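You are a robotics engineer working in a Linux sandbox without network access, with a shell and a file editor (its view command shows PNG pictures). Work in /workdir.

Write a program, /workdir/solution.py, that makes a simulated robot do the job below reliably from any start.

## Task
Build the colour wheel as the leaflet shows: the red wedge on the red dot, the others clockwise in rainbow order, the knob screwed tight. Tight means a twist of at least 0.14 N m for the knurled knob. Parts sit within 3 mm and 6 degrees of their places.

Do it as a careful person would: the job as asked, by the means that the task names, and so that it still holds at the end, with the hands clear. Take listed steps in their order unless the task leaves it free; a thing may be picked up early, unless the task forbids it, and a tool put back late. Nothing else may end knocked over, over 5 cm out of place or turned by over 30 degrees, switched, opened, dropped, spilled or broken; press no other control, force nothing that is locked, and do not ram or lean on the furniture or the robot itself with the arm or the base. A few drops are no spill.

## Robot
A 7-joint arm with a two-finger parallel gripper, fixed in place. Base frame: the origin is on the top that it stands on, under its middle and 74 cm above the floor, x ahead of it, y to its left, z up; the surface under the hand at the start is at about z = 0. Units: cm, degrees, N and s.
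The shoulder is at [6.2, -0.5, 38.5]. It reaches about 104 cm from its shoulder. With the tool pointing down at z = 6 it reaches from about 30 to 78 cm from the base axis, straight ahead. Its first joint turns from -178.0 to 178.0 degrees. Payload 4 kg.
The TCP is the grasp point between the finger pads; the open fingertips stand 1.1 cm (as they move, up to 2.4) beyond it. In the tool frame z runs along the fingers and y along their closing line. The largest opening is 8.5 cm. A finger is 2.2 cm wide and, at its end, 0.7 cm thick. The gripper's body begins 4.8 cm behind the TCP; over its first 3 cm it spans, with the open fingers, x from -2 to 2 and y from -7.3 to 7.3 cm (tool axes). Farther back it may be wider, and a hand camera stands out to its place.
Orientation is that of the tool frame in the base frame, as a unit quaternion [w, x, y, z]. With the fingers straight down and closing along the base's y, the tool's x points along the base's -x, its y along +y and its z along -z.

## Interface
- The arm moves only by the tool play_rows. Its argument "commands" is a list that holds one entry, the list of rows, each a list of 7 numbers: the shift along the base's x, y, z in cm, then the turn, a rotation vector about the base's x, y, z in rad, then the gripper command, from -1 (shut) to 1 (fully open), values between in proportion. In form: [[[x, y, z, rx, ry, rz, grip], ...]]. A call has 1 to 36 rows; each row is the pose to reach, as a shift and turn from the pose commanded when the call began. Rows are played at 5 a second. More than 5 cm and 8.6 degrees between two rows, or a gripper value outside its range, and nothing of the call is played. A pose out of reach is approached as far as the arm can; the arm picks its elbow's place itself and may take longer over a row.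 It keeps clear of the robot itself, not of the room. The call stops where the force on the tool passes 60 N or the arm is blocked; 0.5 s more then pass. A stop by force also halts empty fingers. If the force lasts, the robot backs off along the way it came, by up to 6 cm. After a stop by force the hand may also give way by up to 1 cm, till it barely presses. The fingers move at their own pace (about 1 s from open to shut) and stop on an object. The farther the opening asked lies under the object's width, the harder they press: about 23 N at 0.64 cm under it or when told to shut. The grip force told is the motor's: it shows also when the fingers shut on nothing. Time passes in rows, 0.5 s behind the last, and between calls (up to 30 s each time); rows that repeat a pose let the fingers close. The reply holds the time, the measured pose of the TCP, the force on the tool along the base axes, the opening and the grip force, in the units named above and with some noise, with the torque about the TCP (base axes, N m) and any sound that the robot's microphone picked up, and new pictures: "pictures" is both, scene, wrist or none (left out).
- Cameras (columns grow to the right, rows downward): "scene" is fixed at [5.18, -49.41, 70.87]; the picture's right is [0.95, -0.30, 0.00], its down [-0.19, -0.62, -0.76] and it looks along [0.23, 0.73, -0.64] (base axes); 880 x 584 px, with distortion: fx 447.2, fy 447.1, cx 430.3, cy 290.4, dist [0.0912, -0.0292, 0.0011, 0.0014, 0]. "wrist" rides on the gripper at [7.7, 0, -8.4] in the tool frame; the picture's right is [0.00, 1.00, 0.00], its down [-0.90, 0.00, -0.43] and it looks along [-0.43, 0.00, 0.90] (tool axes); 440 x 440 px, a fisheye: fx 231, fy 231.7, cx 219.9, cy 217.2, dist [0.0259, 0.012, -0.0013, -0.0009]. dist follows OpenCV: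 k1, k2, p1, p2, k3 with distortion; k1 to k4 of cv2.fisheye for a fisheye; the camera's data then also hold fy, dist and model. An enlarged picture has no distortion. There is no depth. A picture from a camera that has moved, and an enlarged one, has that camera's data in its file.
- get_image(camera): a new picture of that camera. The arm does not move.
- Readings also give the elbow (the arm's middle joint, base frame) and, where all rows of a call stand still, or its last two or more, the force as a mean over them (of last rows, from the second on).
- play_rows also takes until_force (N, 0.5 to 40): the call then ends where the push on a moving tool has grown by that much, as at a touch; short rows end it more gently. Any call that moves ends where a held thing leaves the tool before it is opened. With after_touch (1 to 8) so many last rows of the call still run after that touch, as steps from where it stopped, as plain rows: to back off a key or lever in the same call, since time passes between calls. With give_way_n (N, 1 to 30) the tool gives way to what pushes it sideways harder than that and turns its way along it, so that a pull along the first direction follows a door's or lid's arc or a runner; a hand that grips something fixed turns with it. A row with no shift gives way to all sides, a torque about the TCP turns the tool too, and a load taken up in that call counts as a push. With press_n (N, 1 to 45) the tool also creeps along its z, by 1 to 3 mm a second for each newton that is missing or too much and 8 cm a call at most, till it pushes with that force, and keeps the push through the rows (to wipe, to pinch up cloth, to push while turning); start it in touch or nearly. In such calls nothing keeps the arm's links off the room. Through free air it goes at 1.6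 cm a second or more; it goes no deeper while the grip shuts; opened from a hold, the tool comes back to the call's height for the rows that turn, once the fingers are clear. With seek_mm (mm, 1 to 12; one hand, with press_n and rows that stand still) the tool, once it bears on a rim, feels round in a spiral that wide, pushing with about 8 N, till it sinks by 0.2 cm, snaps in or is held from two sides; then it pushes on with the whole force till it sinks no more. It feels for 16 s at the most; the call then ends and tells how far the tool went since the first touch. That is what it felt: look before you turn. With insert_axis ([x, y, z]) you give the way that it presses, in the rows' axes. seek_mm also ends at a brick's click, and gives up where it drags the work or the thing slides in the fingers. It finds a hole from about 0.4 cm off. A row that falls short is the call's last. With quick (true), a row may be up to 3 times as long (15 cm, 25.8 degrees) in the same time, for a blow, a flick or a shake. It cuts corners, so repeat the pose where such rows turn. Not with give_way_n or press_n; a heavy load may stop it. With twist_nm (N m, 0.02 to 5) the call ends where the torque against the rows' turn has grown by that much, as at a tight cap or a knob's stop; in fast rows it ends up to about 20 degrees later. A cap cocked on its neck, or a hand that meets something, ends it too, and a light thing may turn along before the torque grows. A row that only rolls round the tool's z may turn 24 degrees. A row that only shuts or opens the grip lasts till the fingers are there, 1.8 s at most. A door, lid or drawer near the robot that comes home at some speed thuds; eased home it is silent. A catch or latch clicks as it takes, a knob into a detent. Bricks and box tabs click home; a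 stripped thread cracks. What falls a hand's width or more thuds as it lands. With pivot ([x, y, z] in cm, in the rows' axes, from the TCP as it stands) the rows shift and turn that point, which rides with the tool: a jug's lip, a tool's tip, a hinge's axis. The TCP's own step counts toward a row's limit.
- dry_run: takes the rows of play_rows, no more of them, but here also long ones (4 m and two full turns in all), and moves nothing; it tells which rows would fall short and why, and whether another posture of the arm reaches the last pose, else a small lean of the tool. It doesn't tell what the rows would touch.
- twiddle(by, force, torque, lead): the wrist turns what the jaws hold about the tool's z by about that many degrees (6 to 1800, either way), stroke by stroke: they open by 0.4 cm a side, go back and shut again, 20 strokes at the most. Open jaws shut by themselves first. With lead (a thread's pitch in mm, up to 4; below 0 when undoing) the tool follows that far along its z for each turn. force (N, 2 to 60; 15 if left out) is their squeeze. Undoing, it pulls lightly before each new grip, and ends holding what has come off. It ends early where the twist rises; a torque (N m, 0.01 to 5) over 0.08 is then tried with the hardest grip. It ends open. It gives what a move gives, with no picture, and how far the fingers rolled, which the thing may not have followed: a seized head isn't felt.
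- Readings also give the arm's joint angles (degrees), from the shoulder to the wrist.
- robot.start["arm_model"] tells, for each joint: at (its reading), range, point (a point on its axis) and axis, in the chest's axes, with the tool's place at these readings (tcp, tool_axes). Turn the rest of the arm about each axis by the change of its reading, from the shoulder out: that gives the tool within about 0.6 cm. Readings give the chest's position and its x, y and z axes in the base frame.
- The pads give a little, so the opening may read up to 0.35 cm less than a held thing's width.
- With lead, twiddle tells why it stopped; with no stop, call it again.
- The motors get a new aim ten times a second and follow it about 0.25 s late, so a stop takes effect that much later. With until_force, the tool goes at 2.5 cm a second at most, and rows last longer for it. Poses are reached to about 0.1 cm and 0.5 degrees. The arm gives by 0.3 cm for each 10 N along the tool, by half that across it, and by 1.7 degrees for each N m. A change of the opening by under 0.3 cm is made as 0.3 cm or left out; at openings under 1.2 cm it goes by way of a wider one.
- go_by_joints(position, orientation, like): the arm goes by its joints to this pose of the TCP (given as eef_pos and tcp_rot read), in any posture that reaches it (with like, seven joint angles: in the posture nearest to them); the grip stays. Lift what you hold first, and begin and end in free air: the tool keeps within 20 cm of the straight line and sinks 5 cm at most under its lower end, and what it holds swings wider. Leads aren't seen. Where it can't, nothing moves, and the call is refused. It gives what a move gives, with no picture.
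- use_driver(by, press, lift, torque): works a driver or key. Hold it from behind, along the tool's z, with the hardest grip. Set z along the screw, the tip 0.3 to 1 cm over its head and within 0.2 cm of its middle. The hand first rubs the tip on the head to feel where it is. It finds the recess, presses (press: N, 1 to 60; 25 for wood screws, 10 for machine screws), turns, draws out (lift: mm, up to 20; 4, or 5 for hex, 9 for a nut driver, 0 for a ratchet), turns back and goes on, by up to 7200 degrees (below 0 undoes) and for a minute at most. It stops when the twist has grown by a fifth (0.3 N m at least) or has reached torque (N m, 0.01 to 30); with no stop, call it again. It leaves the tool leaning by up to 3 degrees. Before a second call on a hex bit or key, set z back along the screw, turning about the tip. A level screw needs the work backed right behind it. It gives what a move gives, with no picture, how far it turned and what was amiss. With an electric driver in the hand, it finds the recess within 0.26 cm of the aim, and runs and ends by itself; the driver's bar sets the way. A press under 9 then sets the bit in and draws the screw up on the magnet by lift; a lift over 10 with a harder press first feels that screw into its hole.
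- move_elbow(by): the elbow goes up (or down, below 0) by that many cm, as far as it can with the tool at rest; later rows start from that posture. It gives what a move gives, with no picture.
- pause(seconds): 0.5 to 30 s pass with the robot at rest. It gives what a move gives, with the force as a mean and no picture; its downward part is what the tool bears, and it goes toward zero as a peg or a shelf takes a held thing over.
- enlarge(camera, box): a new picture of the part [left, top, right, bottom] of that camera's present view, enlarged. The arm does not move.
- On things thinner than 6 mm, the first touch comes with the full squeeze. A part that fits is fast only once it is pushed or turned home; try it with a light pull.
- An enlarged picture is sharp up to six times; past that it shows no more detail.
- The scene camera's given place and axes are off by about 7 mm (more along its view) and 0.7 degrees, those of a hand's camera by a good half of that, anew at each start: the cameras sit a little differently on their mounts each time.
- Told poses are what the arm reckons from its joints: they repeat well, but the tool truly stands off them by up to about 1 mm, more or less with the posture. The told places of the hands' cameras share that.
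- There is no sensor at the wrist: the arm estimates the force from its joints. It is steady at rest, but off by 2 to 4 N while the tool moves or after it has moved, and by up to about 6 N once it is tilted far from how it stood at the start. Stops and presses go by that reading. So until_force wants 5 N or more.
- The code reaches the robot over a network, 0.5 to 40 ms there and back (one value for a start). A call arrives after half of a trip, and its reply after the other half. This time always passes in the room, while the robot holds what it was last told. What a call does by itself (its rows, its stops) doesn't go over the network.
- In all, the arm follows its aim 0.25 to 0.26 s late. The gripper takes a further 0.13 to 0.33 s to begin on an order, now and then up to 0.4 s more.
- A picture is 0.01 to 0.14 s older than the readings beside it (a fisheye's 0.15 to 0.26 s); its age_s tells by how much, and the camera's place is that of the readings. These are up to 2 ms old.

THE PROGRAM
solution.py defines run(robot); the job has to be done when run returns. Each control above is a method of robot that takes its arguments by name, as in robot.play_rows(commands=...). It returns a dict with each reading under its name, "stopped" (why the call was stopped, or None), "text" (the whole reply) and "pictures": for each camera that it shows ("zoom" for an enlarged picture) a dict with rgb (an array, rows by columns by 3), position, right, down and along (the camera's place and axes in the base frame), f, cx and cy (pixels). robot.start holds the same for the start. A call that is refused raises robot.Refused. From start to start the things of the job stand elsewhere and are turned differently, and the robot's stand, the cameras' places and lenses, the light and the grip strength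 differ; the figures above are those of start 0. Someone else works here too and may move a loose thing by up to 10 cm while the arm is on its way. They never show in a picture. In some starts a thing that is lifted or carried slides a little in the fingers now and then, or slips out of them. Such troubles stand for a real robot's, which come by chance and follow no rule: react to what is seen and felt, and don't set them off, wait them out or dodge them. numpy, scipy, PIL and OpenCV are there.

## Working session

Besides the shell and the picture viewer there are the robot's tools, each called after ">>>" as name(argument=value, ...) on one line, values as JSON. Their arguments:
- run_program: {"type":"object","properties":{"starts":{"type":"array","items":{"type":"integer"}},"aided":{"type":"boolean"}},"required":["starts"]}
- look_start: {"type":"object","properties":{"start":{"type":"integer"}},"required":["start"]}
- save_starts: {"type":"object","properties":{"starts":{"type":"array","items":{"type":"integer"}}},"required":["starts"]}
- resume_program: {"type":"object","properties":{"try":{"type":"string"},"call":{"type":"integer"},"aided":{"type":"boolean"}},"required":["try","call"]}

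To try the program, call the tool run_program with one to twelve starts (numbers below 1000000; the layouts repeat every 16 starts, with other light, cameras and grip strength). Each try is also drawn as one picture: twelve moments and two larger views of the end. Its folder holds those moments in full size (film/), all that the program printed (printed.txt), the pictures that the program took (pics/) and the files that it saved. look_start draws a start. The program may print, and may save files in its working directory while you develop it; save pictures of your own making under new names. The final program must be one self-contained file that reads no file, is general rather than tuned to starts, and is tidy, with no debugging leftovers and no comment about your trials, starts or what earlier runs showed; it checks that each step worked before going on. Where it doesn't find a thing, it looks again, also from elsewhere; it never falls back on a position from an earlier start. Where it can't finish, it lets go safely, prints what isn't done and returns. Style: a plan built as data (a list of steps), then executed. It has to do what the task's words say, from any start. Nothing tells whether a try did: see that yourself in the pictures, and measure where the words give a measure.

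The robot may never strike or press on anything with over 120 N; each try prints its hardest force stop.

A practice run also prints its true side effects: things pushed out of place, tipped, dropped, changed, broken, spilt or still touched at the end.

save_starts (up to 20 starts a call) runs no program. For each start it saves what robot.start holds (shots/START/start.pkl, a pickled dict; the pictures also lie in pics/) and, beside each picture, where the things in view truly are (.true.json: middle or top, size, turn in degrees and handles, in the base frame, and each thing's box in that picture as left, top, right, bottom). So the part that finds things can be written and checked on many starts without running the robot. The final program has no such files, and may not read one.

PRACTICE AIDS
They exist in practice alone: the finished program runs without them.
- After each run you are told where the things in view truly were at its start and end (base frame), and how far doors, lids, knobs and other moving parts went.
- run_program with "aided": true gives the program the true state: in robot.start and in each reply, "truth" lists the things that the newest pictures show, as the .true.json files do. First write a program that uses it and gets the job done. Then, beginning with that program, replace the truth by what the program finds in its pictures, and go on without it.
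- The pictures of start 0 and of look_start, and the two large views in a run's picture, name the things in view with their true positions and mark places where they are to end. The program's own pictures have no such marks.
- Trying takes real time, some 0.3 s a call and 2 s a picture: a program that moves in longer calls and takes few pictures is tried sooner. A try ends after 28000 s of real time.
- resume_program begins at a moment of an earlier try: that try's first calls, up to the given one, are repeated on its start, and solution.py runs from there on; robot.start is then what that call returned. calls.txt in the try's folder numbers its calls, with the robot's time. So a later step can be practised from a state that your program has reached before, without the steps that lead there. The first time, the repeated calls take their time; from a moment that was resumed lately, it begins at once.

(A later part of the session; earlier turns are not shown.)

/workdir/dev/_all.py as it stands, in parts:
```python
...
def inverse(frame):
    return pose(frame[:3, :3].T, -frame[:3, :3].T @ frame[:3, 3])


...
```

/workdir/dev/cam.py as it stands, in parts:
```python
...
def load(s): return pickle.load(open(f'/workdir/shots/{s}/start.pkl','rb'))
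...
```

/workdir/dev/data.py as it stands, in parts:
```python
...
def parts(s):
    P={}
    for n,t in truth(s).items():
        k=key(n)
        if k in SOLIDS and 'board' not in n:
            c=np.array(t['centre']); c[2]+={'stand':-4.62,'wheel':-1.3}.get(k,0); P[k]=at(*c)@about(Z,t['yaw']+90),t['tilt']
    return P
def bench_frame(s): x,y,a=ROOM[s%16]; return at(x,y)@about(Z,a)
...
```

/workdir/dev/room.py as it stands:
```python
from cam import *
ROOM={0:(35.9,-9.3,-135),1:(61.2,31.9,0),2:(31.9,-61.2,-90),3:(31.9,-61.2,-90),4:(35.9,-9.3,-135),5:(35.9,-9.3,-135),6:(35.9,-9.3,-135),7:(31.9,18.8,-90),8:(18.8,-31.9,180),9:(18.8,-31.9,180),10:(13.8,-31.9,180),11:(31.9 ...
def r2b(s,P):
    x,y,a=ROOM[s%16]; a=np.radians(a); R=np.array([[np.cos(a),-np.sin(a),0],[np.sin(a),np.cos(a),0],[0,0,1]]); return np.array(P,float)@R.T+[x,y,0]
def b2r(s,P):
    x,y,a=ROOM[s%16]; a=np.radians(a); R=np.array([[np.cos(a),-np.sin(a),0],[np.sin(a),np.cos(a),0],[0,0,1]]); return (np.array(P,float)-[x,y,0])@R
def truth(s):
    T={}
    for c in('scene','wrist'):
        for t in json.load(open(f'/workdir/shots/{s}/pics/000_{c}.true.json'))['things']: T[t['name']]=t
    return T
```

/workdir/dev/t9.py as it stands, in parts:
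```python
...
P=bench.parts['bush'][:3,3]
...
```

```bash
cd /workdir/dev; cat p5_spot.py; cat dbg.py; cat mk.sh; cat data.py
```

```text
# ---------------------------------------------------------------- spotting things

# Hue, its half width (degrees) and the least saturation, in the plane of logarithmic colour ratios.
TINTS = {"red": (34, 15, 0.4), "orange": (61, 11, 0.55), "yellow": (85, 10, 0.6), "green": (150, 28, 0.22),
         "teal": (207, 23, 0.25), "blue": (257, 24, 0.28), "purple": (320, 30, 0.17),
         "bush": (79, 14, 0.52), "wood": (70, 16, 0.25)}
CELL = 0.2


def hues(colours):
    red, green, blue = np.moveaxis(np.log(colours + 8), -1, 0)
    across, up = (red - green) / np.sqrt(2), (red + green - 2 * blue) / np.sqrt(6)
    return np.degrees(np.arctan2(up, across)), np.hypot(across, up)


def tinted(colours, name):
    """How well each colour fits the thing, from 0 to 1."""
    hue, saturation = hues(colours)
    middle, width, least = TINTS[name]
    off = np.abs((hue - middle + 180) % 360 - 180)
    return np.clip((width - off) / 4 + 0.5, 0, 1) * np.clip((saturation - least) / 0.06 + 0.5, 0, 1)


def from_above(view, middle, half, z, cell=CELL):
    """The view laid onto a level square: its points, their colours, and which of them it shows."""
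    steps = np.arange(-half, half + cell / 2, cell)
    points = np.dstack([*np.meshgrid(middle[0] + steps, middle[1] + steps), np.full((len(steps),) * 2, z)])
    pixels = view.pixels(points)
    shown = view.inside(pixels) & ((points - view.eye) @ view.camera[:3, 2] > 1)
    return points, sample(view.smooth, np.clip(pixels, -1, 2000)), shown


def band_mean(values, shown, inner, outer):
    """The mean of the shown values between two distances (cm) from each place."""
    size = int(outer / CELL) + 1
    off = np.hypot(*np.mgrid[-size:size + 1, -size:size + 1]) * CELL
    kernel = ((off >= inner) & (off <= outer)).astype(np.float32)
    total, count = (cv2.filter2D(image.astype(np.float32), -1, kernel, borderType=cv2.BORDER_CONSTANT)
                    for image in (values * shown, shown))
    return total / np.maximum(count, 0.6 * kernel.sum())


def presence(name, colours, shown):
    """How much each place of a view from above looks like the part; about 0.2 and more is worth a look."""
    if name in COLOURS:
        tint = tinted(colours, name)
        return band_mean(tint, shown, 0, 2.0) - band_mean(tint, shown, 4.5, 5.5)
    if name == "bush":
        tint = tinted(colours, name)
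        return band_mean(tint, shown, 0, 1.1) - 2 * band_mean(tint, shown, 2.2, 2.8)
    light = colours.mean(2) + 20
    if name == "knob":
        ground = cv2.medianBlur(colours.astype(np.uint8), 41).astype(np.float32)
        odd = np.linalg.norm(colours - ground, axis=2) / (ground.mean(2) + 20)
        odd = np.minimum(3 * odd, 1) * (hues(colours)[1] < TINTS["wood"][2]) * (light > 0.55 * ground.mean(2) + 20)
        return band_mean(odd, shown, 0, 1.6) - band_mean(odd, shown, 3, 4)
    radius = SOLIDS[name][0][:, 0].max()
    dark = (light < 0.78 * np.percentile(light[shown], 70)) & (hues(colours)[1] < 0.2)
    return band_mean(dark, shown, radius - 2, radius - 0.4) - band_mean(dark, shown, radius + 0.5, radius + 1.5)


def spot(name, views, middle, bench, z=None, half=24):
    """The places about the middle where the part may be, the likeliest first."""
    z = {"stand": 1.2, "wheel": 2.2}.get(name, 2.4) if z is None else z
    found = []
    for view in views:
        points, colours, shown = from_above(view, middle, half, z)
        screens = Obstacles(hand_solids(view.tool, view.width) + bench.fixtures())
        coarse = screens.hide(points[::6, ::6].reshape(-1, 3), view.eye, 0.3).reshape(points[::6, ::6].shape[:2])
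        shown &= cv2.resize(coarse.astype(np.uint8), shown.shape, interpolation=cv2.INTER_NEAREST) == 0
        if not shown.any():
            continue
        likeness = presence(name, colours, shown)
        peaks = (likeness == cv2.dilate(likeness, np.ones((21, 21)))) & (likeness > 0.12)
        for patch in range(1, (patches := cv2.connectedComponents(peaks.astype(np.uint8)))[0]):
            here = patches[1] == patch
            found.append((likeness[here].max(), points[here].mean(0)))
    places = []
    while found:
        first = max(found, key=lambda peak: peak[0])[1]
        near = [peak for peak in found if np.linalg.norm(peak[1] - first) < 2.5]
        found = [peak for peak in found if np.linalg.norm(peak[1] - first) >= 2.5]
        places.append((sum(peak[0] for peak in near), np.mean([peak[1] for peak in near], axis=0)))
    places.sort(key=lambda place: -place[0])
    return [(strength, place) for strength, place in places if not bench.taken(place, name)]


def find_bench(views):
    """The bench frame from the two boards in wide views, and how well they were seen (0 to 1)."""
    cell, half, size = 1.0, 130, 66
    wood, vivid, seen = np.zeros((3, 2 * half + 1, 2 * half + 1), np.float32)
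    for view in views:
        _, colours, shown = from_above(view, (0, 0), half, BOARD_TOP, cell)
        shown &= colours.max(2) > 45
        wood += shown * tinted(colours, "wood") * (hues(colours)[1] < 0.55)
        vivid += shown * np.max([tinted(colours, name) for name in COLOURS], axis=0)
        seen += shown
    wood, vivid, bare = (image / np.maximum(seen, 1) for image in (wood, vivid, np.maximum(seen - wood - vivid, 0)))
    offsets = np.dstack([*np.meshgrid(*[np.arange(-size, size + 1) * cell] * 2), np.zeros((2 * size + 1,) * 2)])
    places = np.dstack(np.meshgrid(*[np.arange(-half, half + 1) * cell] * 2))
    best = None
    for yaw in range(0, 360, 3):
        local = placed(about(Z, -yaw), offsets)[..., :2]
        first, second = ((np.abs(local - (board.max(0) + board.min(0))[:2] / 2) - np.ptp(board, axis=0)[:2] / 2).max(2)
                         for board in BOARDS)
        outside = np.minimum(first, second)
        kernels = (outside < 0) - 1.0 * ((outside > 0) & (outside < 4)), 1.0 * (first < 0), -0.25 * (outside < 0)
        score = sum(cv2.filter2D(image, -1, kernel.astype(np.float32), borderType=cv2.BORDER_CONSTANT)
                    for image, kernel in zip((wood, vivid, bare), kernels)) / (outside < 0).sum()
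        score *= places @ about(Z, yaw)[:2, 1] > -10
        if best is None or score.max() > best[1]:
            best = at(*places.reshape(-1, 2)[score.argmax()]) @ about(Z, yaw), float(score.max())
    return best


def grid(xs, ys, zs, step):
    return block(*[np.linspace(low, high, int(round((high - low) / step)) + 1) for low, high in (xs, ys, zs)])


def leans(tilts, count):
    return [about(axis, tilt) for tilt in tilts for axis in (ring(1, 0, count) if tilt % 180 else [X])]


def yaws(step):
    return [about(Z, yaw) for yaw in np.arange(0, 360, step)]


ATTITUDES = {
    "stand": [np.eye(4)],
    "bush": leans((0, 22, 45, 68, 90), 20),
    "wheel": [about(Z, yaw) for yaw in np.arange(0, SECTOR, 3)],
    "knob": leans((0, 18, 36, 54, 72, 90, 180), 20),
    **{colour: [lean @ yaw for lean in leans((0, 22), 8) for yaw in yaws(12)] for colour in COLOURS},
}
ON_EDGE = [yaw @ side for yaw in yaws(12)
           for side in (about(Y, 90), about(Y, -90), about(X, 90) @ about(Z, SECTOR / 2))]
ANY_WAY = (0.5, 0.5, 0.5, 15, 15, 15)


def tint_share(name, points, views, others=()):
    """The share of these points that the views show in the thing's colour."""
    shares = []
    for view in views:
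        hidden = Obstacles([*hand_solids(view.tool, view.width), *others]).hide(points, view.eye, 0.1)
        pixels = view.pixels(points[~hidden])
        pixels = pixels[view.inside(pixels)]
        if len(pixels):
            shares.extend(tinted(sample(view.smooth, pixels[None]), name)[0])
    return float(np.mean(shares)) if shares else 0.0


def to_red_dots(wheel, views):
    """The wheel's frame turned by whole pockets until its x points to the red dots."""
    dots = np.vstack([ring(0.3, WHEEL_TOP, 8, 2.03), ring(0.5, POCKET_FLOOR, 8, 5.2)])
    turned = [wheel @ about(Z, SECTOR * pocket) for pocket in range(len(COLOURS))]
    return max(turned, key=lambda frame: tint_share("red", placed(frame, dots[:8]), views)
               + 0.5 * tint_share("red", placed(frame, dots[8:]), views))


def in_colour(name, frame, views, others=()):
    """Whether the part's colour shows where the pose puts it; parts without a colour always pass."""
    return name not in TINTS or tint_share(name, placed(frame, 0.7 * SOLIDS[name][0]), views, others) > 0.35


def identify(name, views, place, bench, heights=None, attitudes=None):
    """The pose of the part near the place, and how well it matches the views (0 to 1)."""
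    heights = heights or {"stand": (0, 0), "wheel": (0, BOARD_TOP)}.get(name, (1, 2.5))
    others = bench.fixtures() + bench.solids([name])
    frames = [at(*place[:2]) @ attitude for attitude in attitudes or ATTITUDES[name]]
    frames = [shifted(frame, heights[0] * Z) for frame in frames]
    shifts = grid((-1.5, 1.5), (-1.5, 1.5), (0, heights[1] - heights[0]), 0.3)
    spread = (0.5, 0.5, 0.03, 0.1, 0.1, 0.1) if name == "stand" else ANY_WAY
    frame, match, _ = search(SHAPES[name], frames, shifts, 0.4, views, spread, others)
    if name == "wheel":
        frame, match, _ = refine(SHAPES[name], to_red_dots(frame, views), views, ANY_WAY, others, reaches=(0.1, 0))
    if name in TINTS and frame[2, 2] < 0:
        frame = frame @ about(X, 180)
    return frame, match * in_colour(name, frame, views, others)


# ---- development only
import pickle, time
LOG=[]; TAG=['']
_fh=Eyes.from_hand
def _from_hand(self,picture):
    v=_fh(self,picture); LOG.append(dict(tag=TAG[0],tool=v.tool,mounting=self.mounting.copy(),width=v.width,t=self.arm.reply['t'],kind='wrist' if picture.get('model')=='fisheye' else 'zoom')); return v
Eyes.from_hand=_from_hand
def save_log(): pickle.dump(LOG,open('views.pkl','wb'))
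np.set_printoptions(precision=2,suppress=True,linewidth=200)
ROOM={0:(35.9,-9.3,-135),1:(61.2,31.9,0),2:(31.9,-61.2,-90),3:(31.9,-61.2,-90),4:(35.9,-9.3,-135),5:(35.9,-9.3,-135),6:(35.9,-9.3,-135),7:(31.9,18.8,-90),8:(18.8,-31.9,180),9:(18.8,-31.9,180),10:(13.8,-31.9,180),11:(31.9,18.8,-90),12:(35.9,-9.3,-135),13:(31.9,23.8,-90),14:(31.9,18.8,-90),15:(35.9,-9.3,-135)}
#!/bin/bash
cd /workdir/dev; cat p[0-9]_*.py "$@" > ../solution.py; python3 -m py_compile ../solution.py
import sys,glob,json,pickle,importlib.util,types,time
import numpy as np,cv2
src=''.join(open(f).read() for f in sorted(glob.glob('/workdir/dev/p[0-9]_*.py')))
open('/workdir/dev/_all.py','w').write(src); sys.path.insert(0,'/workdir/dev')
from _all import *
from room import ROOM,truth,load
np.set_printoptions(precision=2,suppress=True,linewidth=200)
RUN={s:(f'009_start{s}' if s in(1,2,5,13) else f'015_start{s}') for s in range(16)}
def views(run,tags=None,kind='zoom'):
    L=pickle.load(open(f'/workdir/runs/{run}/views.pkl','rb')); F=sorted(f for f in glob.glob(f'/workdir/runs/{run}/pics/*.png') if ('zoom' in f or 'wrist' in f) and '/000_' not in f); out=[]
    for l,f in zip(L,F):
        if l['kind']==kind and (tags is None or any(l['tag'].startswith(t) for t in tags.split(','))):
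            p=json.load(open(f.replace('.png','.json'))); p['rgb']=cv2.imread(f)[:,:,::-1].copy()
            v=View(p,l['tool']@l['mounting'],l['tool'],l['width']); v.tag=l['tag']; v.mounting=l['mounting']; v.file=f; v.log=l; out.append(v)
    return out
def key(n): return n.split()[0] if 'wedge' in n else n.split()[-1]
def parts(s):
    P={}
    for n,t in truth(s).items():
        k=key(n)
        if k in SOLIDS and 'board' not in n:
            c=np.array(t['centre']); c[2]+={'stand':-4.62,'wheel':-1.3}.get(k,0); P[k]=at(*c)@about(Z,t['yaw']+90),t['tilt']
    return P
def bench_frame(s): x,y,a=ROOM[s%16]; return at(x,y)@about(Z,a)
def sheet(ims,cols,size=300,out='/workdir/pics/m.png'):
    I=[cv2.resize(i,(size,size*i.shape[0]//i.shape[1]),interpolation=cv2.INTER_AREA) for i in ims]
    I=[np.dstack([i]*3) if i.ndim==2 else i for i in I]
    while len(I)%cols: I.append(I[0]*0)
    cv2.imwrite(out,np.vstack([np.hstack(I[i:i+cols]) for i in range(0,len(I),cols)])[:,:,::-1])
def draw(v,items,k=2):
    o=cv2.resize(v.rgb,None,fx=k,fy=k,interpolation=cv2.INTER_CUBIC)
    for shape,f in items:
        for q in shape.visible(f,v,Obstacles(hand_solids(v.tool,v.width)))[1]: cv2.circle(o,(int(k*(q[0]+.5)),int(k*(q[1]+.5))),1,(0,255,0),-1)
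    return o
REM=(.25,.25,.35,.45,.45,.45)
```

```bash
cd /workdir/dev; cat exp_collect.py exp_phys.py; cat t12.py t13.py t14.py t15.py t17.py; cat room.py; ls ../runs ../shots ../pics
```

```text
def run(robot):
    arm=Arm(robot); eyes=Eyes(arm)
    T={t['name']:t for t in robot.start['truth']}
    b=np.array(T['blue wedge']['centre'])
    x,y,a=min(ROOM.values(),key=lambda r:np.linalg.norm(placed(at(r[0],r[1])@about(Z,r[2]),[7.5,-4.5,2.2])-b))
    bench=Bench(at(x,y)@about(Z,a))
    for n,t in T.items():
        k=n.split()[0] if 'wedge' in n else n.split()[-1]
        if k in SOLIDS and 'board' not in n:
            c=np.array(t['centre']); c[2]=t['foot_top_z'][0] if k in('stand','wheel') else c[2]
            bench.parts[k]=at(*c)@about(Z,t['yaw']+90)
    obs=bench.obstacles(); t0=time.time()
    def look(tag,P,reach,rad,others=(),**kw):
        TAG[0]=tag
        try:
            c=time.time(); tool,q=viewpoint(arm,eyes,obs,P,reach,others,**kw); c=time.time()-c
            arm.travel(tool,q,obs,hand_balls(8.5))
            v=eyes.close_up(np.vstack([ring(rad,-1),ring(rad,1.5)])+P); return v
        except Trouble as e: print(tag,'TROUBLE',str(e)[:60],arm.tool[:3,3],arm.joints)
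    def many(tag,P,reach,rad,n):
        o=[]
        for i in range(n):
            v=look(tag,P,reach,rad,o)
            if v: o.append(v.eye)
    many('wedges',placed(bench.frame,[-1,0,2]),34,20,2)
    W=[c for c in COLOURS if T[c+' wedge']['tilt']][:2] or ['orange']
    for c in W: many(c,bench.parts[c][:3,3],18,4.2,2)
    many('stand',bench.parts['stand'][:3,3]+2*Z,26,8.5,3)
    many('left',placed(bench.frame,[-52,-4,2]),34,20,2)
    many('knob',bench.parts['knob'][:3,3],17,3,3)
    many('bush',bench.parts['bush'][:3,3],17,3,2)
    many('wheel',bench.parts['wheel'][:3,3]+Z,23,9,1)
    pickle.dump(robot.get_image(camera='scene')['truth'],open('truth.pkl','wb')); save_log()
def run(robot):
    arm=Arm(robot); eyes=Eyes(arm)
    T={t['name']:t for t in robot.start['truth']}
    b=np.array(T['blue wedge']['centre'])
    x,y,a=min(ROOM.values(),key=lambda r:np.linalg.norm(placed(at(r[0],r[1])@about(Z,r[2]),[7.5,-4.5,2.2])-b))
    bench=Bench(at(x,y)@about(Z,a)); RAW={}
    def take(tr):
        for t in tr:
            n=t['name']; k=n.split()[0] if 'wedge' in n else n.split()[-1]
            if k in SOLIDS and 'board' not in n:
                c=np.array(t['centre']); c[2]+={'stand':-4.65,'wheel':-1.3}.get(k,0); RAW[k]=t
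                bench.parts[k]=at(*c)@about(Z,t['yaw']+90)
    take(robot.start['truth'])
    def peek(tag,P=None,rad=4):
        TAG[0]=tag
        r=robot.get_image(camera='wrist'); eyes.from_hand(r['pictures']['wrist']); take(r['truth'])
        if P is not None: eyes.close_up(np.vstack([ring(rad,-1),ring(rad,1.5)])+P)
    def show(k): t=RAW[k]; print('   ',k,t['centre'],t['yaw'],t['tilt'])
    def state(tag): print(tag,round(arm.reply['t']),arm.tool[:3,3],'w',arm.width,'F',arm.force,(arm.reply['stopped'] or '')[:50],arm.reply.get('sound'))
    def grasp(h,w,yaw,pitch): return at(0,0,h)@about(Z,yaw)@DOWN@about(Y,pitch)@at(0,0,-fingertip(w))
    def best(tools,obs):
        out=None
        for c,t,extra in tools:
            if out and c>out[0]: break
            f=posture([shifted(t,5*Z),t],obs,arm.joints)
            if f and (out is None or c+f[1]<out[0]): out=c+f[1],t,f[0],extra
        return out[1:]
    def pick(k,gs,w):
        arm.grip(min(8.5,w+2.5))
        for _ in range(2):
            obs=bench.obstacles(); t,q,g=best([(c,bench.parts[k]@g,g) for c,g in gs],obs)
            arm.travel(shifted(t,5*Z),q,obs,hand_balls(arm.opening)); old=bench.parts[k]; peek('pre '+k,old[:3,3],9 if k=='wheel' else 4)
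            if distance(old,bench.parts[k])<.3: break
            print('moved',k)
        arm.move(t,1); arm.settle(t); arm.grip(0); peek('grip '+k,bench.parts[k][:3,3],9 if k=='wheel' else 3.5)
        arm.move(shifted(t,12*Z)); return g
    def place(k,g,goals,above):
        obs=bench.obstacles(without=[k]); t,q,_=best([(0,shifted(f@g,(above-5)*Z),f) for f in goals],obs); goal=_
        balls=np.vstack([hand_balls(arm.width),np.c_[placed(inverse(g),SOLIDS[k][0]),np.full(len(SOLIDS[k][0]),.1)]])
        arm.travel(shifted(t,5*Z),q,obs,balls); arm.settle(shifted(t,5*Z)); peek('over '+k,goal[:3,3]+above*Z,9); peek('held '+k,goal[:3,3]+above*Z,9 if k=='wheel' else 3.2); show(k); print('    want',goal[:3,3]+above*Z,round(bearing(goal[:3,0])-90))
        return goal@g
    def down(t,pace=.15):
        d=t[2,3]-arm.tool[2,3]; n=int(min(35,abs(d)/pace+1)); print('    before',(arm.tool[:3,3]-t[:3,3]),np.degrees(turn_between(t,arm.tool)))
        r=arm.play([np.r_[0,0,d*(i+1)/n,0,0,0] for i in range(n)],until_force=6); print('    short',(arm.tool[:3,3]-t[:3,3]),np.degrees(turn_between(t,arm.tool)),arm.force,r['stopped'])
    def free(k,w):
        arm.grip(w); arm.move(shifted(arm.tool,6*Z)); peek('done '+k,bench.parts['stand'][:3,3]+6*Z,9); show(k)
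    rounds=lambda h,w:sorted([(abs(p)/5,grasp(h,w,y,p)) for y in range(0,360,30) for p in(0,8,-8,15,-15,22,-22)],key=lambda o:o[0])
    def on(z): return [at(*(bench.parts['stand'][:3,3]*[1,1,0]+z*Z))@about(Z,y) for y in range(0,360,30)]
    try:
        g=pick('bush',rounds(-.3,2),2); t=place('bush',g,on(4.25),7.3); down(shifted(t,5*Z),.1); down(shifted(t,-.15*Z),.2); free('bush',3.2)
        g=pick('wheel',rounds(1.6,2.1),2.1); t=place('wheel',g,on(5.5),4.8); down(shifted(t,2.5*Z),.1); down(shifted(t,-.15*Z)); free('wheel',3.2)
        for i,k in enumerate(COLOURS[:0]):
            g=pick(k,[(0,grasp(0,4.3,y,0)) for y in(90,-90)],4.3)
            goal=bench.parts['wheel']@about(Z,-SECTOR*i)@at(POCKET_RADIUS,0,1.5); t=place(k,g,[goal],3.5)
            down(shifted(t,-.1*Z),.1); free(k,5); show('wheel')
        g=pick('knob',rounds(-.5,3.2)[:12],3.2); t=place('knob',g,on(9.1),2.5); down(shifted(t,.5*Z),.08); peek('knob on',t[:3,3]-2*Z,4); show('knob')
        for _ in range(2):
            r=arm.call('twiddle',by=720,force=15,torque=.16,lead=1.25); print(r['text'][:520]); state('tw'); peek('tw'); show('knob'); show('wheel'); show('stand')
        print(arm.robot.dry_run(commands=arm.rows([np.r_[0,0,8,0,0,0]]))['text']); arm.move(shifted(arm.tool,8*Z)); peek('end',bench.parts['knob'][:3,3],3)
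    finally: save_log()
from dims import *
CAL={}; S=[]; REM=(.25,.25,.6,.45,.45,.45)
for s in range(16):
    P=parts(s); V=views(RUN[s],'stand'); f=P['stand'][0].copy(); f[2,3]=0
    if s==11: f=at(31,46.1)
    f0=f
    f,m,c=refine(SHAPES['stand'],f,V,(1,1,.03,.1,.1,.01),reaches=(.8,.5,.3,.15,0,0),remount=REM)
    CAL[s]=c; print(s,round(m,2),f[:2,3]-f0[:2,3],c[:3],np.degrees(c[3:]))
    S.append((SHAPES['stand'],f,[v.corrected(c) for v in V],(1,1,.03,.1,.1,.01),REM))
pickle.dump(CAL,open('cal.pkl','wb'))
joint(S,*rings((6.5,0),(6.5,1.2),(6.1,1.6),(1.7,1.6),(1.2,3.0),(.4,3.0),(.4,9.3)),prior=.05)
from data import *
CAL=pickle.load(open('cal.pkl','rb'))
for s in range(16):
    st=load(s); V=[View(p,camera_pose(p)) for p in st['pictures'].values()]; t=time.time()
    f,sc=find_bench(V); d=inverse(bench_frame(s))@f; sc1=find_bench(V[:1])[1]
    print(s,round(sc,2),round(sc1,2),d[:2,3],round(bearing(d[:3,0])),round(time.time()-t,1),end=' | ')
    b=Bench(bench_frame(s)); P=parts(s); out=[]
    for names,tag,mid in((COLOURS,'wedges',(0,0,0)),(('stand',),'stand',(-26,0,0)),(('wheel','bush','knob'),'left',(-52,-4,0))):
        W=[v.corrected(CAL[s]) for v in views(RUN[s],tag)][:2]
        for n in names:
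            c=spot(n,W,placed(b.frame,mid),b); e=[np.linalg.norm((p-P[n][0][:3,3])[:2]) for _,p in c]
            if not c or e[0]>1 or n in('knob','bush') or (len(c)>1 and c[1][0]>.4*c[0][0]): out.append((n,[(round(float(a),2),round(float(x),1)) for (a,_),x in zip(c[:2],e)]))
            b.parts[n]=P[n][0]
    print(out,round(time.time()-t,1))
from data import *
CAL=pickle.load(open('cal.pkl','rb')); O=[]; FIT={}
def rep(n,f,m,P):
    g,tilt=P[n]; e=f[:3,3]-g[:3,3]; dy=(bearing(f[:3,0])-bearing(g[:3,0])+180)%360-180 if n not in('bush','knob','stand') else 0
    return np.linalg.norm(e),abs(angle(f[:3,2],Z)-tilt),abs(dy),f'{n} m{m:.2f} e{e} tilt{angle(f[:3,2],Z):.0f}/{tilt} dy{dy:.0f}'
for s in range(16):
    b=Bench(bench_frame(s)); P=parts(s); out=[]; t=time.time(); ms=[]
    for names,tag,mid in((COLOURS,'wedges',(0,0,0)),(('wheel','bush','knob'),'left',(-52,-4,0))):
        W=[v.corrected(CAL[s]) for v in views(RUN[s],tag)][:2]
        for n in names:
            c=[p for _,p in spot(n,W,placed(b.frame,mid),b) if np.linalg.norm(p-placed(b.frame,mid))<22][:3 if n=='knob' else 1]
            R=sorted([identify(n,W,p,b) for p in c],key=lambda r:-r[1]); f,m=R[0]; b.parts[n]=f; e,dt,dy,txt=rep(n,f,m,P); ms.append(m)
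            if e>.3 or dt>4 or dy>4 or n=='knob': out.append(txt+(str([round(r[1],2) for r in R[1:]]) if n=='knob' else ''))
            FIT[s,n]=f
    print(s,round(time.time()-t),'min m',round(min(ms[:7]),2),np.array(ms[7:9]),out)
pickle.dump(FIT,open('fit.pkl','wb'))
from data import *
CAL=pickle.load(open('cal.pkl','rb')); O=[]; FIT={}; rng=np.random.default_rng(0)
show=[tuple(a.split(':')) for a in sys.argv[1:]]
for s in range(16):
    b=Bench(bench_frame(s)); P=parts(s); out=[]; t=time.time()
    for n in (*COLOURS,'wheel','bush','knob'):
        W=[v.corrected(CAL[s]) for v in views(RUN[s],n)][:2]
        if not W or (s,n) in((1,'orange'),(3,'knob')): continue
        g,tilt=P[n]; f,m=identify(n,W,g[:3,3]+rng.uniform(-.6,.6,3),b); FIT[s,n]=f
        dy=(bearing(f[:3,0])-bearing(g[:3,0])+180)%360-180 if n not in('bush','knob') else 0
        out.append(f'{n[:3]} m{m:.2f} e{np.round((f[:3,3]-g[:3,3])*10).astype(int)} t{angle(f[:3,2],Z):.0f}/{tilt}'+(f' y{dy:.0f}' if abs(dy)>1.5 else ''))
        if (str(s),n) in show: O+=[draw(v,[(SHAPES[n],f)]) for v in W]
    print(s,' | '.join(out))
pickle.dump(FIT,open('fit2.pkl','wb'))
if O: sheet(O,4,460)
from data import *
CAL=pickle.load(open('cal.pkl','rb')); O=[]
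def slab(w,l,z,r=0):
    if not r: return np.array([(w/2,-l/2,z),(w/2,l/2,z),(-w/2,l/2,z),(-w/2,-l/2,z)])
    c=slab(w-2*r,l-2*r,z); return np.vstack([c[k]+ring(r,0,16)[(np.arange(5)+4*k-4)%16] for k in range(4)])
def board(w,l): return Shape([slab(w,l,0),slab(w,l,1.2)][:1],.8,[slab(w,l,0),slab(w,l,1.2)],roughness=.1)
B1,B2=board(23,26),board(19,26); TUB=Shape([slab(1,1,0)],.6,[slab(18,28,7,3)],roughness=.15)
for s in range(16):
    B=bench_frame(s); W=[v.corrected(CAL[s]) for v in views(RUN[s],'wedges')]; L=[v.corrected(CAL[s]) for v in views(RUN[s],'left')]; out=[]
    for sh,g,V in((B1,B@at(2,-2)@about(Z,3),W),(B2,B@at(-49,1.5),L),(TUB,B@at(23.7,8),W)):
        f,m,_=search(sh,[g@about(Z,a) for a in np.arange(-6,6.1,1.5)],grid((-4.5,4.5),(-4.5,4.5),(0,0),.5),.7,V,(.5,.5,.03,.1,.1,3)); d=inverse(B)@f; out.append(f'{m:.2f} {d[:2,3]} {bearing(d[:3,0]):.1f}')
    print(s,' | '.join(out))
    if s in(0,7): O+=[draw(v,[(TUB,f)]) for v in W]
sheet(O,4,450)
from cam import *
ROOM={0:(35.9,-9.3,-135),1:(61.2,31.9,0),2:(31.9,-61.2,-90),3:(31.9,-61.2,-90),4:(35.9,-9.3,-135),5:(35.9,-9.3,-135),6:(35.9,-9.3,-135),7:(31.9,18.8,-90),8:(18.8,-31.9,180),9:(18.8,-31.9,180),10:(13.8,-31.9,180),11:(31.9,18.8,-90),12:(35.9,-9.3,-135),13:(31.9,23.8,-90),14:(31.9,18.8,-90),15:(35.9,-9.3,-135)}
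def r2b(s,P):
    x,y,a=ROOM[s%16]; a=np.radians(a); R=np.array([[np.cos(a),-np.sin(a),0],[np.sin(a),np.cos(a),0],[0,0,1]]); return np.array(P,float)@R.T+[x,y,0]
def b2r(s,P):
    x,y,a=ROOM[s%16]; a=np.radians(a); R=np.array([[np.cos(a),-np.sin(a),0],[np.sin(a),np.cos(a),0],[0,0,1]]); return (np.array(P,float)-[x,y,0])@R
def truth(s):
    T={}
    for c in('scene','wrist'):
        for t in json.load(open(f'/workdir/shots/{s}/pics/000_{c}.true.json'))['things']: T[t['name']]=t
    return T
../pics:
leaf.png
m.png
m2.png
ov0.png
ov1.png

../runs:
002_start1
003_start1
004_start14
005_start2
006_start1
007_start1
008_start3
009_start1
009_start13
009_start2
009_start5
010_start7
011_start7
012_start14
013_start14
014_start14
015_start0
015_start10
015_start11
015_start12
015_start14
015_start15
015_start3
015_start4
015_start6
015_start7
015_start8
015_start9

../shots:
0
1
10
11
12
13
14
15
2
3
4
5
6
7
8
9
```

View /workdir/start0/pics/000_scene.png

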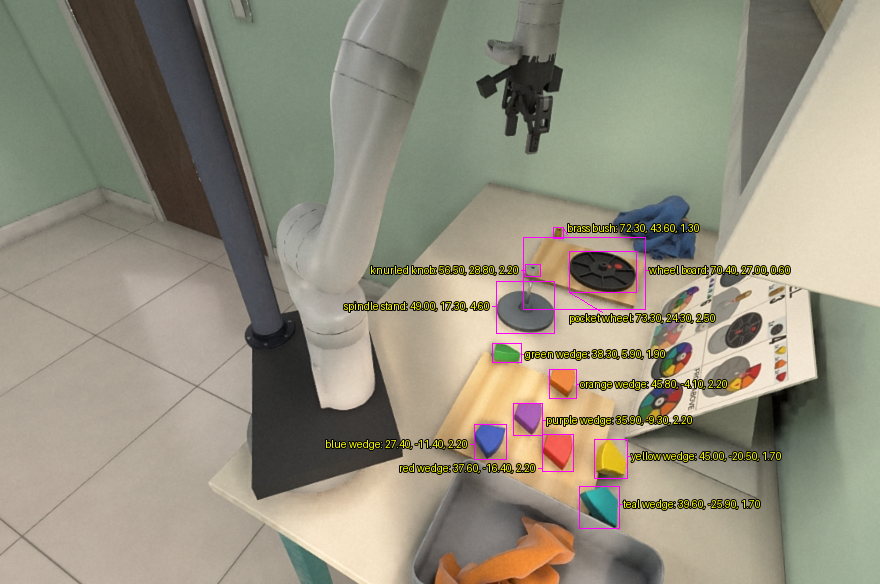

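View /workdir/pics/leaf.png

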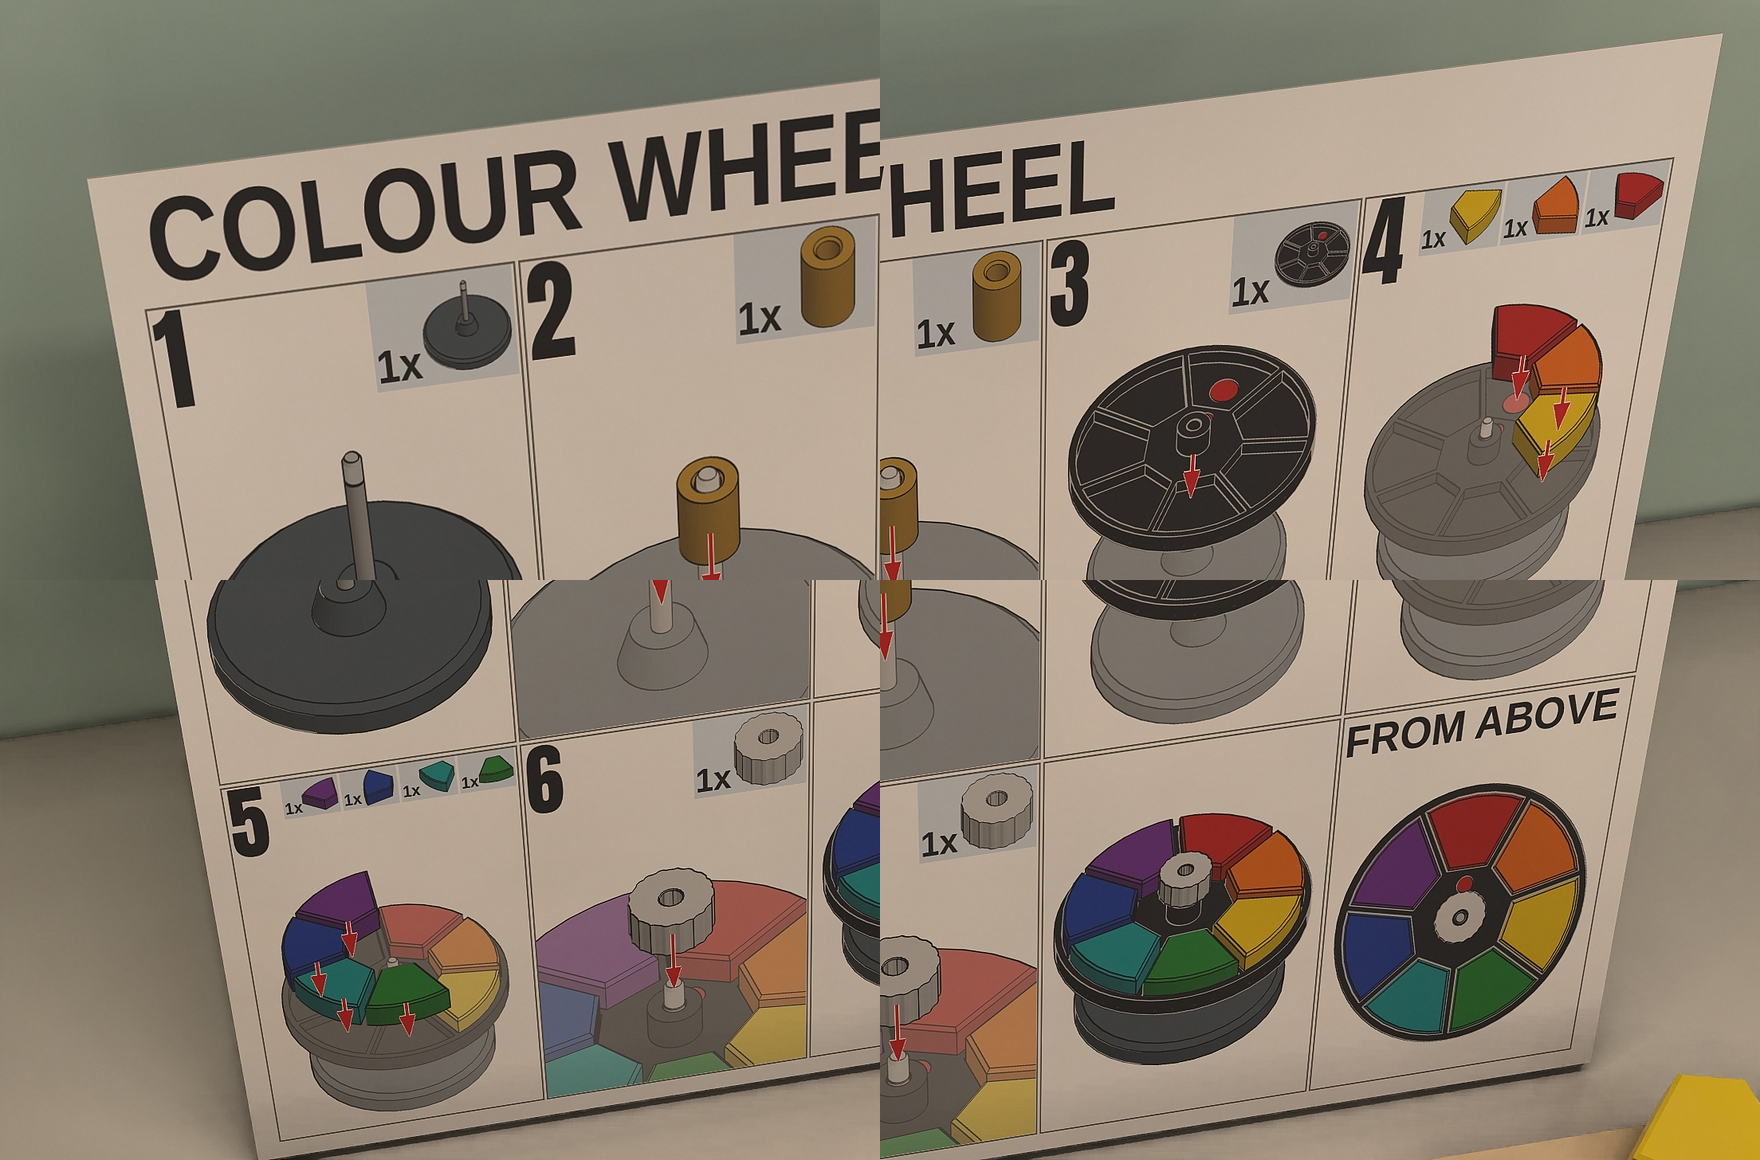

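```bash
cd /workdir/dev; cat > t18.py <<'E'
from data import *
for s in range(16):
    B=inverse(bench_frame(s)); P=parts(s); print(s,'base',B[:2,3],' '.join(f"{n[:3]}({(B@f)[0,3]:.0f},{(B@f)[1,3]:.0f},{f[2,3]:.1f}|r{np.linalg.norm(f[:2,3]-[6,0]):.0f}{'|T%d'%t if t else ''})" for n,(f,t) in sorted(P.items())))
print(truth(0)['red wedge']); print(load(0).keys())
E
python3 t18.py
```

```text
0 base [ 18.81 -31.96] blu(7,-5,2.2|r24) bus(-63,-12,1.3|r79) gre(-12,-9,1.9|r33|T26) kno(-42,-12,2.2|r58) ora(-11,3,2.2|r40) pur(0,0,2.2|r31) red(4,6,2.2|r36) sta(-28,-10,-0.0|r46) tea(9,14,1.7|r42|T22) whe(-50,3,1.2|r72) yel(1,14,1.7|r44|T24)
1 base [-61.2 -31.9] blu(8,-4,2.2|r68) bus(-64,-9,1.3|r25) gre(-3,-12,2.2|r56) kno(-46,-9,2.2|r25) ora(-9,-2,2.2|r55) pur(0,0,2.2|r64) red(8,4,2.2|r72) sta(-24,4,-0.0|r47) tea(9,11,2.2|r77) whe(-50,4,1.2|r36) yel(-4,11,2.2|r67)
2 base [-61.2 -31.9] blu(7,-4,2.2|r72) bus(-55,-15,1.3|r13) gre(-11,-14,1.9|r52|T19) kno(-49,-5,2.2|r24) ora(-12,-5,2.1|r54|T25) pur(-2,-4,2.2|r63) red(8,4,2.2|r75) sta(-24,1,-0.0|r45) tea(-12,10,2.0|r61|T24) whe(-46,7,1.2|r36) yel(9,14,1.8|r81|T19)
3 base [-61.2 -31.9] blu(7,-4,2.2|r72) bus(-58,-17,1.3|r10) gre(-10,-15,1.0|r52) kno(-42,-9,2.2|r26) ora(-0,-8,2.2|r64) pur(0,0,2.2|r66) red(8,4,2.2|r75) sta(-27,-4,-0.0|r41) tea(-8,4,2.2|r62) whe(-52,5,1.2|r32) yel(8,13,2.2|r79)
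4 base [ 18.81 -31.96] blu(7,-5,2.2|r24) bus(-62,-7,1.3|r80) gre(-10,-15,1.6|r28|T18) kno(-47,-14,1.2|r63|T23) ora(-10,-4,2.2|r35) pur(-1,2,2.2|r33) red(7,5,2.2|r33) sta(-24,-10,-0.0|r42) tea(-10,6,2.2|r41) whe(-48,6,1.2|r71) yel(-0,11,2.2|r42)
5 base [ 18.81 -31.96] blu(7,-5,2.2|r24) bus(-56,-16,1.0|r71|T90) gre(-2,-11,2.2|r24) kno(-49,-12,2.2|r65) ora(-12,-1,1.9|r38|T31) pur(0,0,2.2|r31) red(8,6,2.2|r34) sta(-27,-10,-0.0|r45) tea(-13,7,1.8|r44|T23) whe(-48,4,1.2|r70) yel(9,15,1.8|r43|T16)
6 base [ 18.81 -31.96] blu(7,-5,2.2|r24) bus(-55,-12,2.5|r72) gre(-5,-11,2.2|r26) kno(-42,-12,2.2|r59) ora(-9,-4,2.2|r34) pur(-1,-1,2.2|r31) red(7,5,2.2|r33) sta(-25,-5,-0.0|r46) tea(-10,7,2.2|r42) whe(-54,1,1.2|r75) yel(-1,11,2.2|r42)
7 base [ 18.8 -31.9] blu(7,-4,2.2|r24) bus(-51,-18,1.3|r70) gre(-0,-9,2.2|r25) kno(-44,-12,2.2|r64) ora(-11,-4,2.2|r37) pur(0,0,2.2|r32) red(8,5,2.2|r33) sta(-27,1,-0.0|r53) tea(-9,7,2.2|r43) whe(-50,4,1.2|r75) yel(10,12,2.2|r39)
8 base [ 18.8 -31.9] blu(8,-4,2.2|r28) bus(-60,-14,1.3|r75) gre(0,-11,2.2|r24) kno(-43,-12,2.2|r59) ora(-10,-11,2.2|r31) pur(0,0,2.2|r34) red(7,5,2.2|r37) sta(-26,2,-0.0|r51) tea(0,13,2.2|r46) whe(-54,3,1.2|r75) yel(8,15,1.8|r47|T17)
9 base [ 18.8 -31.9] blu(8,-4,2.2|r28) bus(-59,-17,1.3|r73) gre(-6,-12,2.2|r27) kno(-49,-11,2.2|r65) ora(-9,-6,2.2|r34) pur(0,0,2.2|r34) red(5,7,2.2|r40) sta(-25,-6,-0.0|r45) tea(-8,5,2.2|r42) whe(-55,6,1.2|r78) yel(-6,12,2.2|r48)
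10 base [ 13.8 -31.9] blu(8,-4,2.2|r27) bus(-50,-16,1.3|r60) gre(0,-9,2.2|r24) kno(-49,-11,2.2|r61) ora(-11,-4,2.2|r34) pur(0,0,2.2|r33) red(8,4,2.2|r36) sta(-26,-6,-0.0|r42) tea(-8,8,2.2|r43) whe(-53,4,1.2|r71) yel(-0,9,2.2|r41)
11 base [ 18.8 -31.9] blu(7,-4,2.2|r24) bus(-62,-14,1.3|r82) gre(-1,-10,2.2|r25) kno(-45,-14,1.5|r65|T49) ora(-12,-0,2.2|r40) pur(-3,0,2.2|r34) red(8,4,2.2|r32) sta(-25,-10,-0.0|r47) tea(-9,8,2.2|r43) whe(-44,5,1.2|r70) yel(0,9,2.2|r40)
12 base [ 18.81 -31.96] blu(7,-5,2.2|r24) bus(-55,-15,1.3|r71) gre(-0,-9,2.2|r24) kno(-42,-12,2.2|r59) ora(-11,-6,2.2|r33) pur(0,0,2.2|r31) red(7,5,2.2|r33) sta(-27,-1,-0.0|r49) tea(-7,5,2.2|r39) whe(-46,6,1.2|r69) yel(5,14,1.8|r43|T17)
13 base [ 23.8 -31.9] blu(8,-4,2.2|r27) bus(-57,-13,2.5|r81) gre(-11,-4,2.2|r41) kno(-44,-15,1.6|r68|T90) ora(-9,-14,1.8|r35|T29) pur(0,0,2.2|r35) red(8,5,2.2|r35) sta(-26,0,-0.0|r56) tea(-9,10,2.2|r48) whe(-50,4,1.2|r80) yel(1,12,2.2|r45)
14 base [ 18.8 -31.9] blu(7,-4,2.2|r24) bus(-61,-14,1.3|r80) gre(-4,-10,2.2|r28) kno(-46,-12,2.2|r66) ora(-11,-2,2.2|r38) pur(0,0,2.2|r32) red(8,5,2.2|r33) sta(-26,2,-0.0|r53) tea(-8,5,2.2|r40) whe(-54,-0,1.2|r77) yel(-2,11,2.2|r43)
15 base [ 18.81 -31.96] blu(7,-5,2.2|r24) bus(-64,-9,1.3|r81) gre(-0,-9,2.2|r24) kno(-47,-11,2.2|r64) ora(-7,-5,2.2|r32) pur(0,0,2.2|r31) red(7,5,2.2|r33) sta(-26,-1,-0.0|r49) tea(8,12,2.2|r40) whe(-50,4,1.2|r72) yel(-8,9,2.2|r43)
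{'name': 'red wedge', 'centre': [37.6, -16.4, 2.2], 'size': [5.9, 4.3, 2.0], 'yaw': -132.0, 'tilt': 0, 'foot_top_z': [1.2, 3.2], 'box': [15, 112, 41, 143]}
dict_keys(['stopped', 'text', 't', 'eef_pos', 'tcp_rot', 'wrist_force', 'wrist_torque', 'grip_width', 'finger_force', 'joint angles', 'elbow', 'chest position', 'chest axes', 'pictures', 'arm_model'])
```

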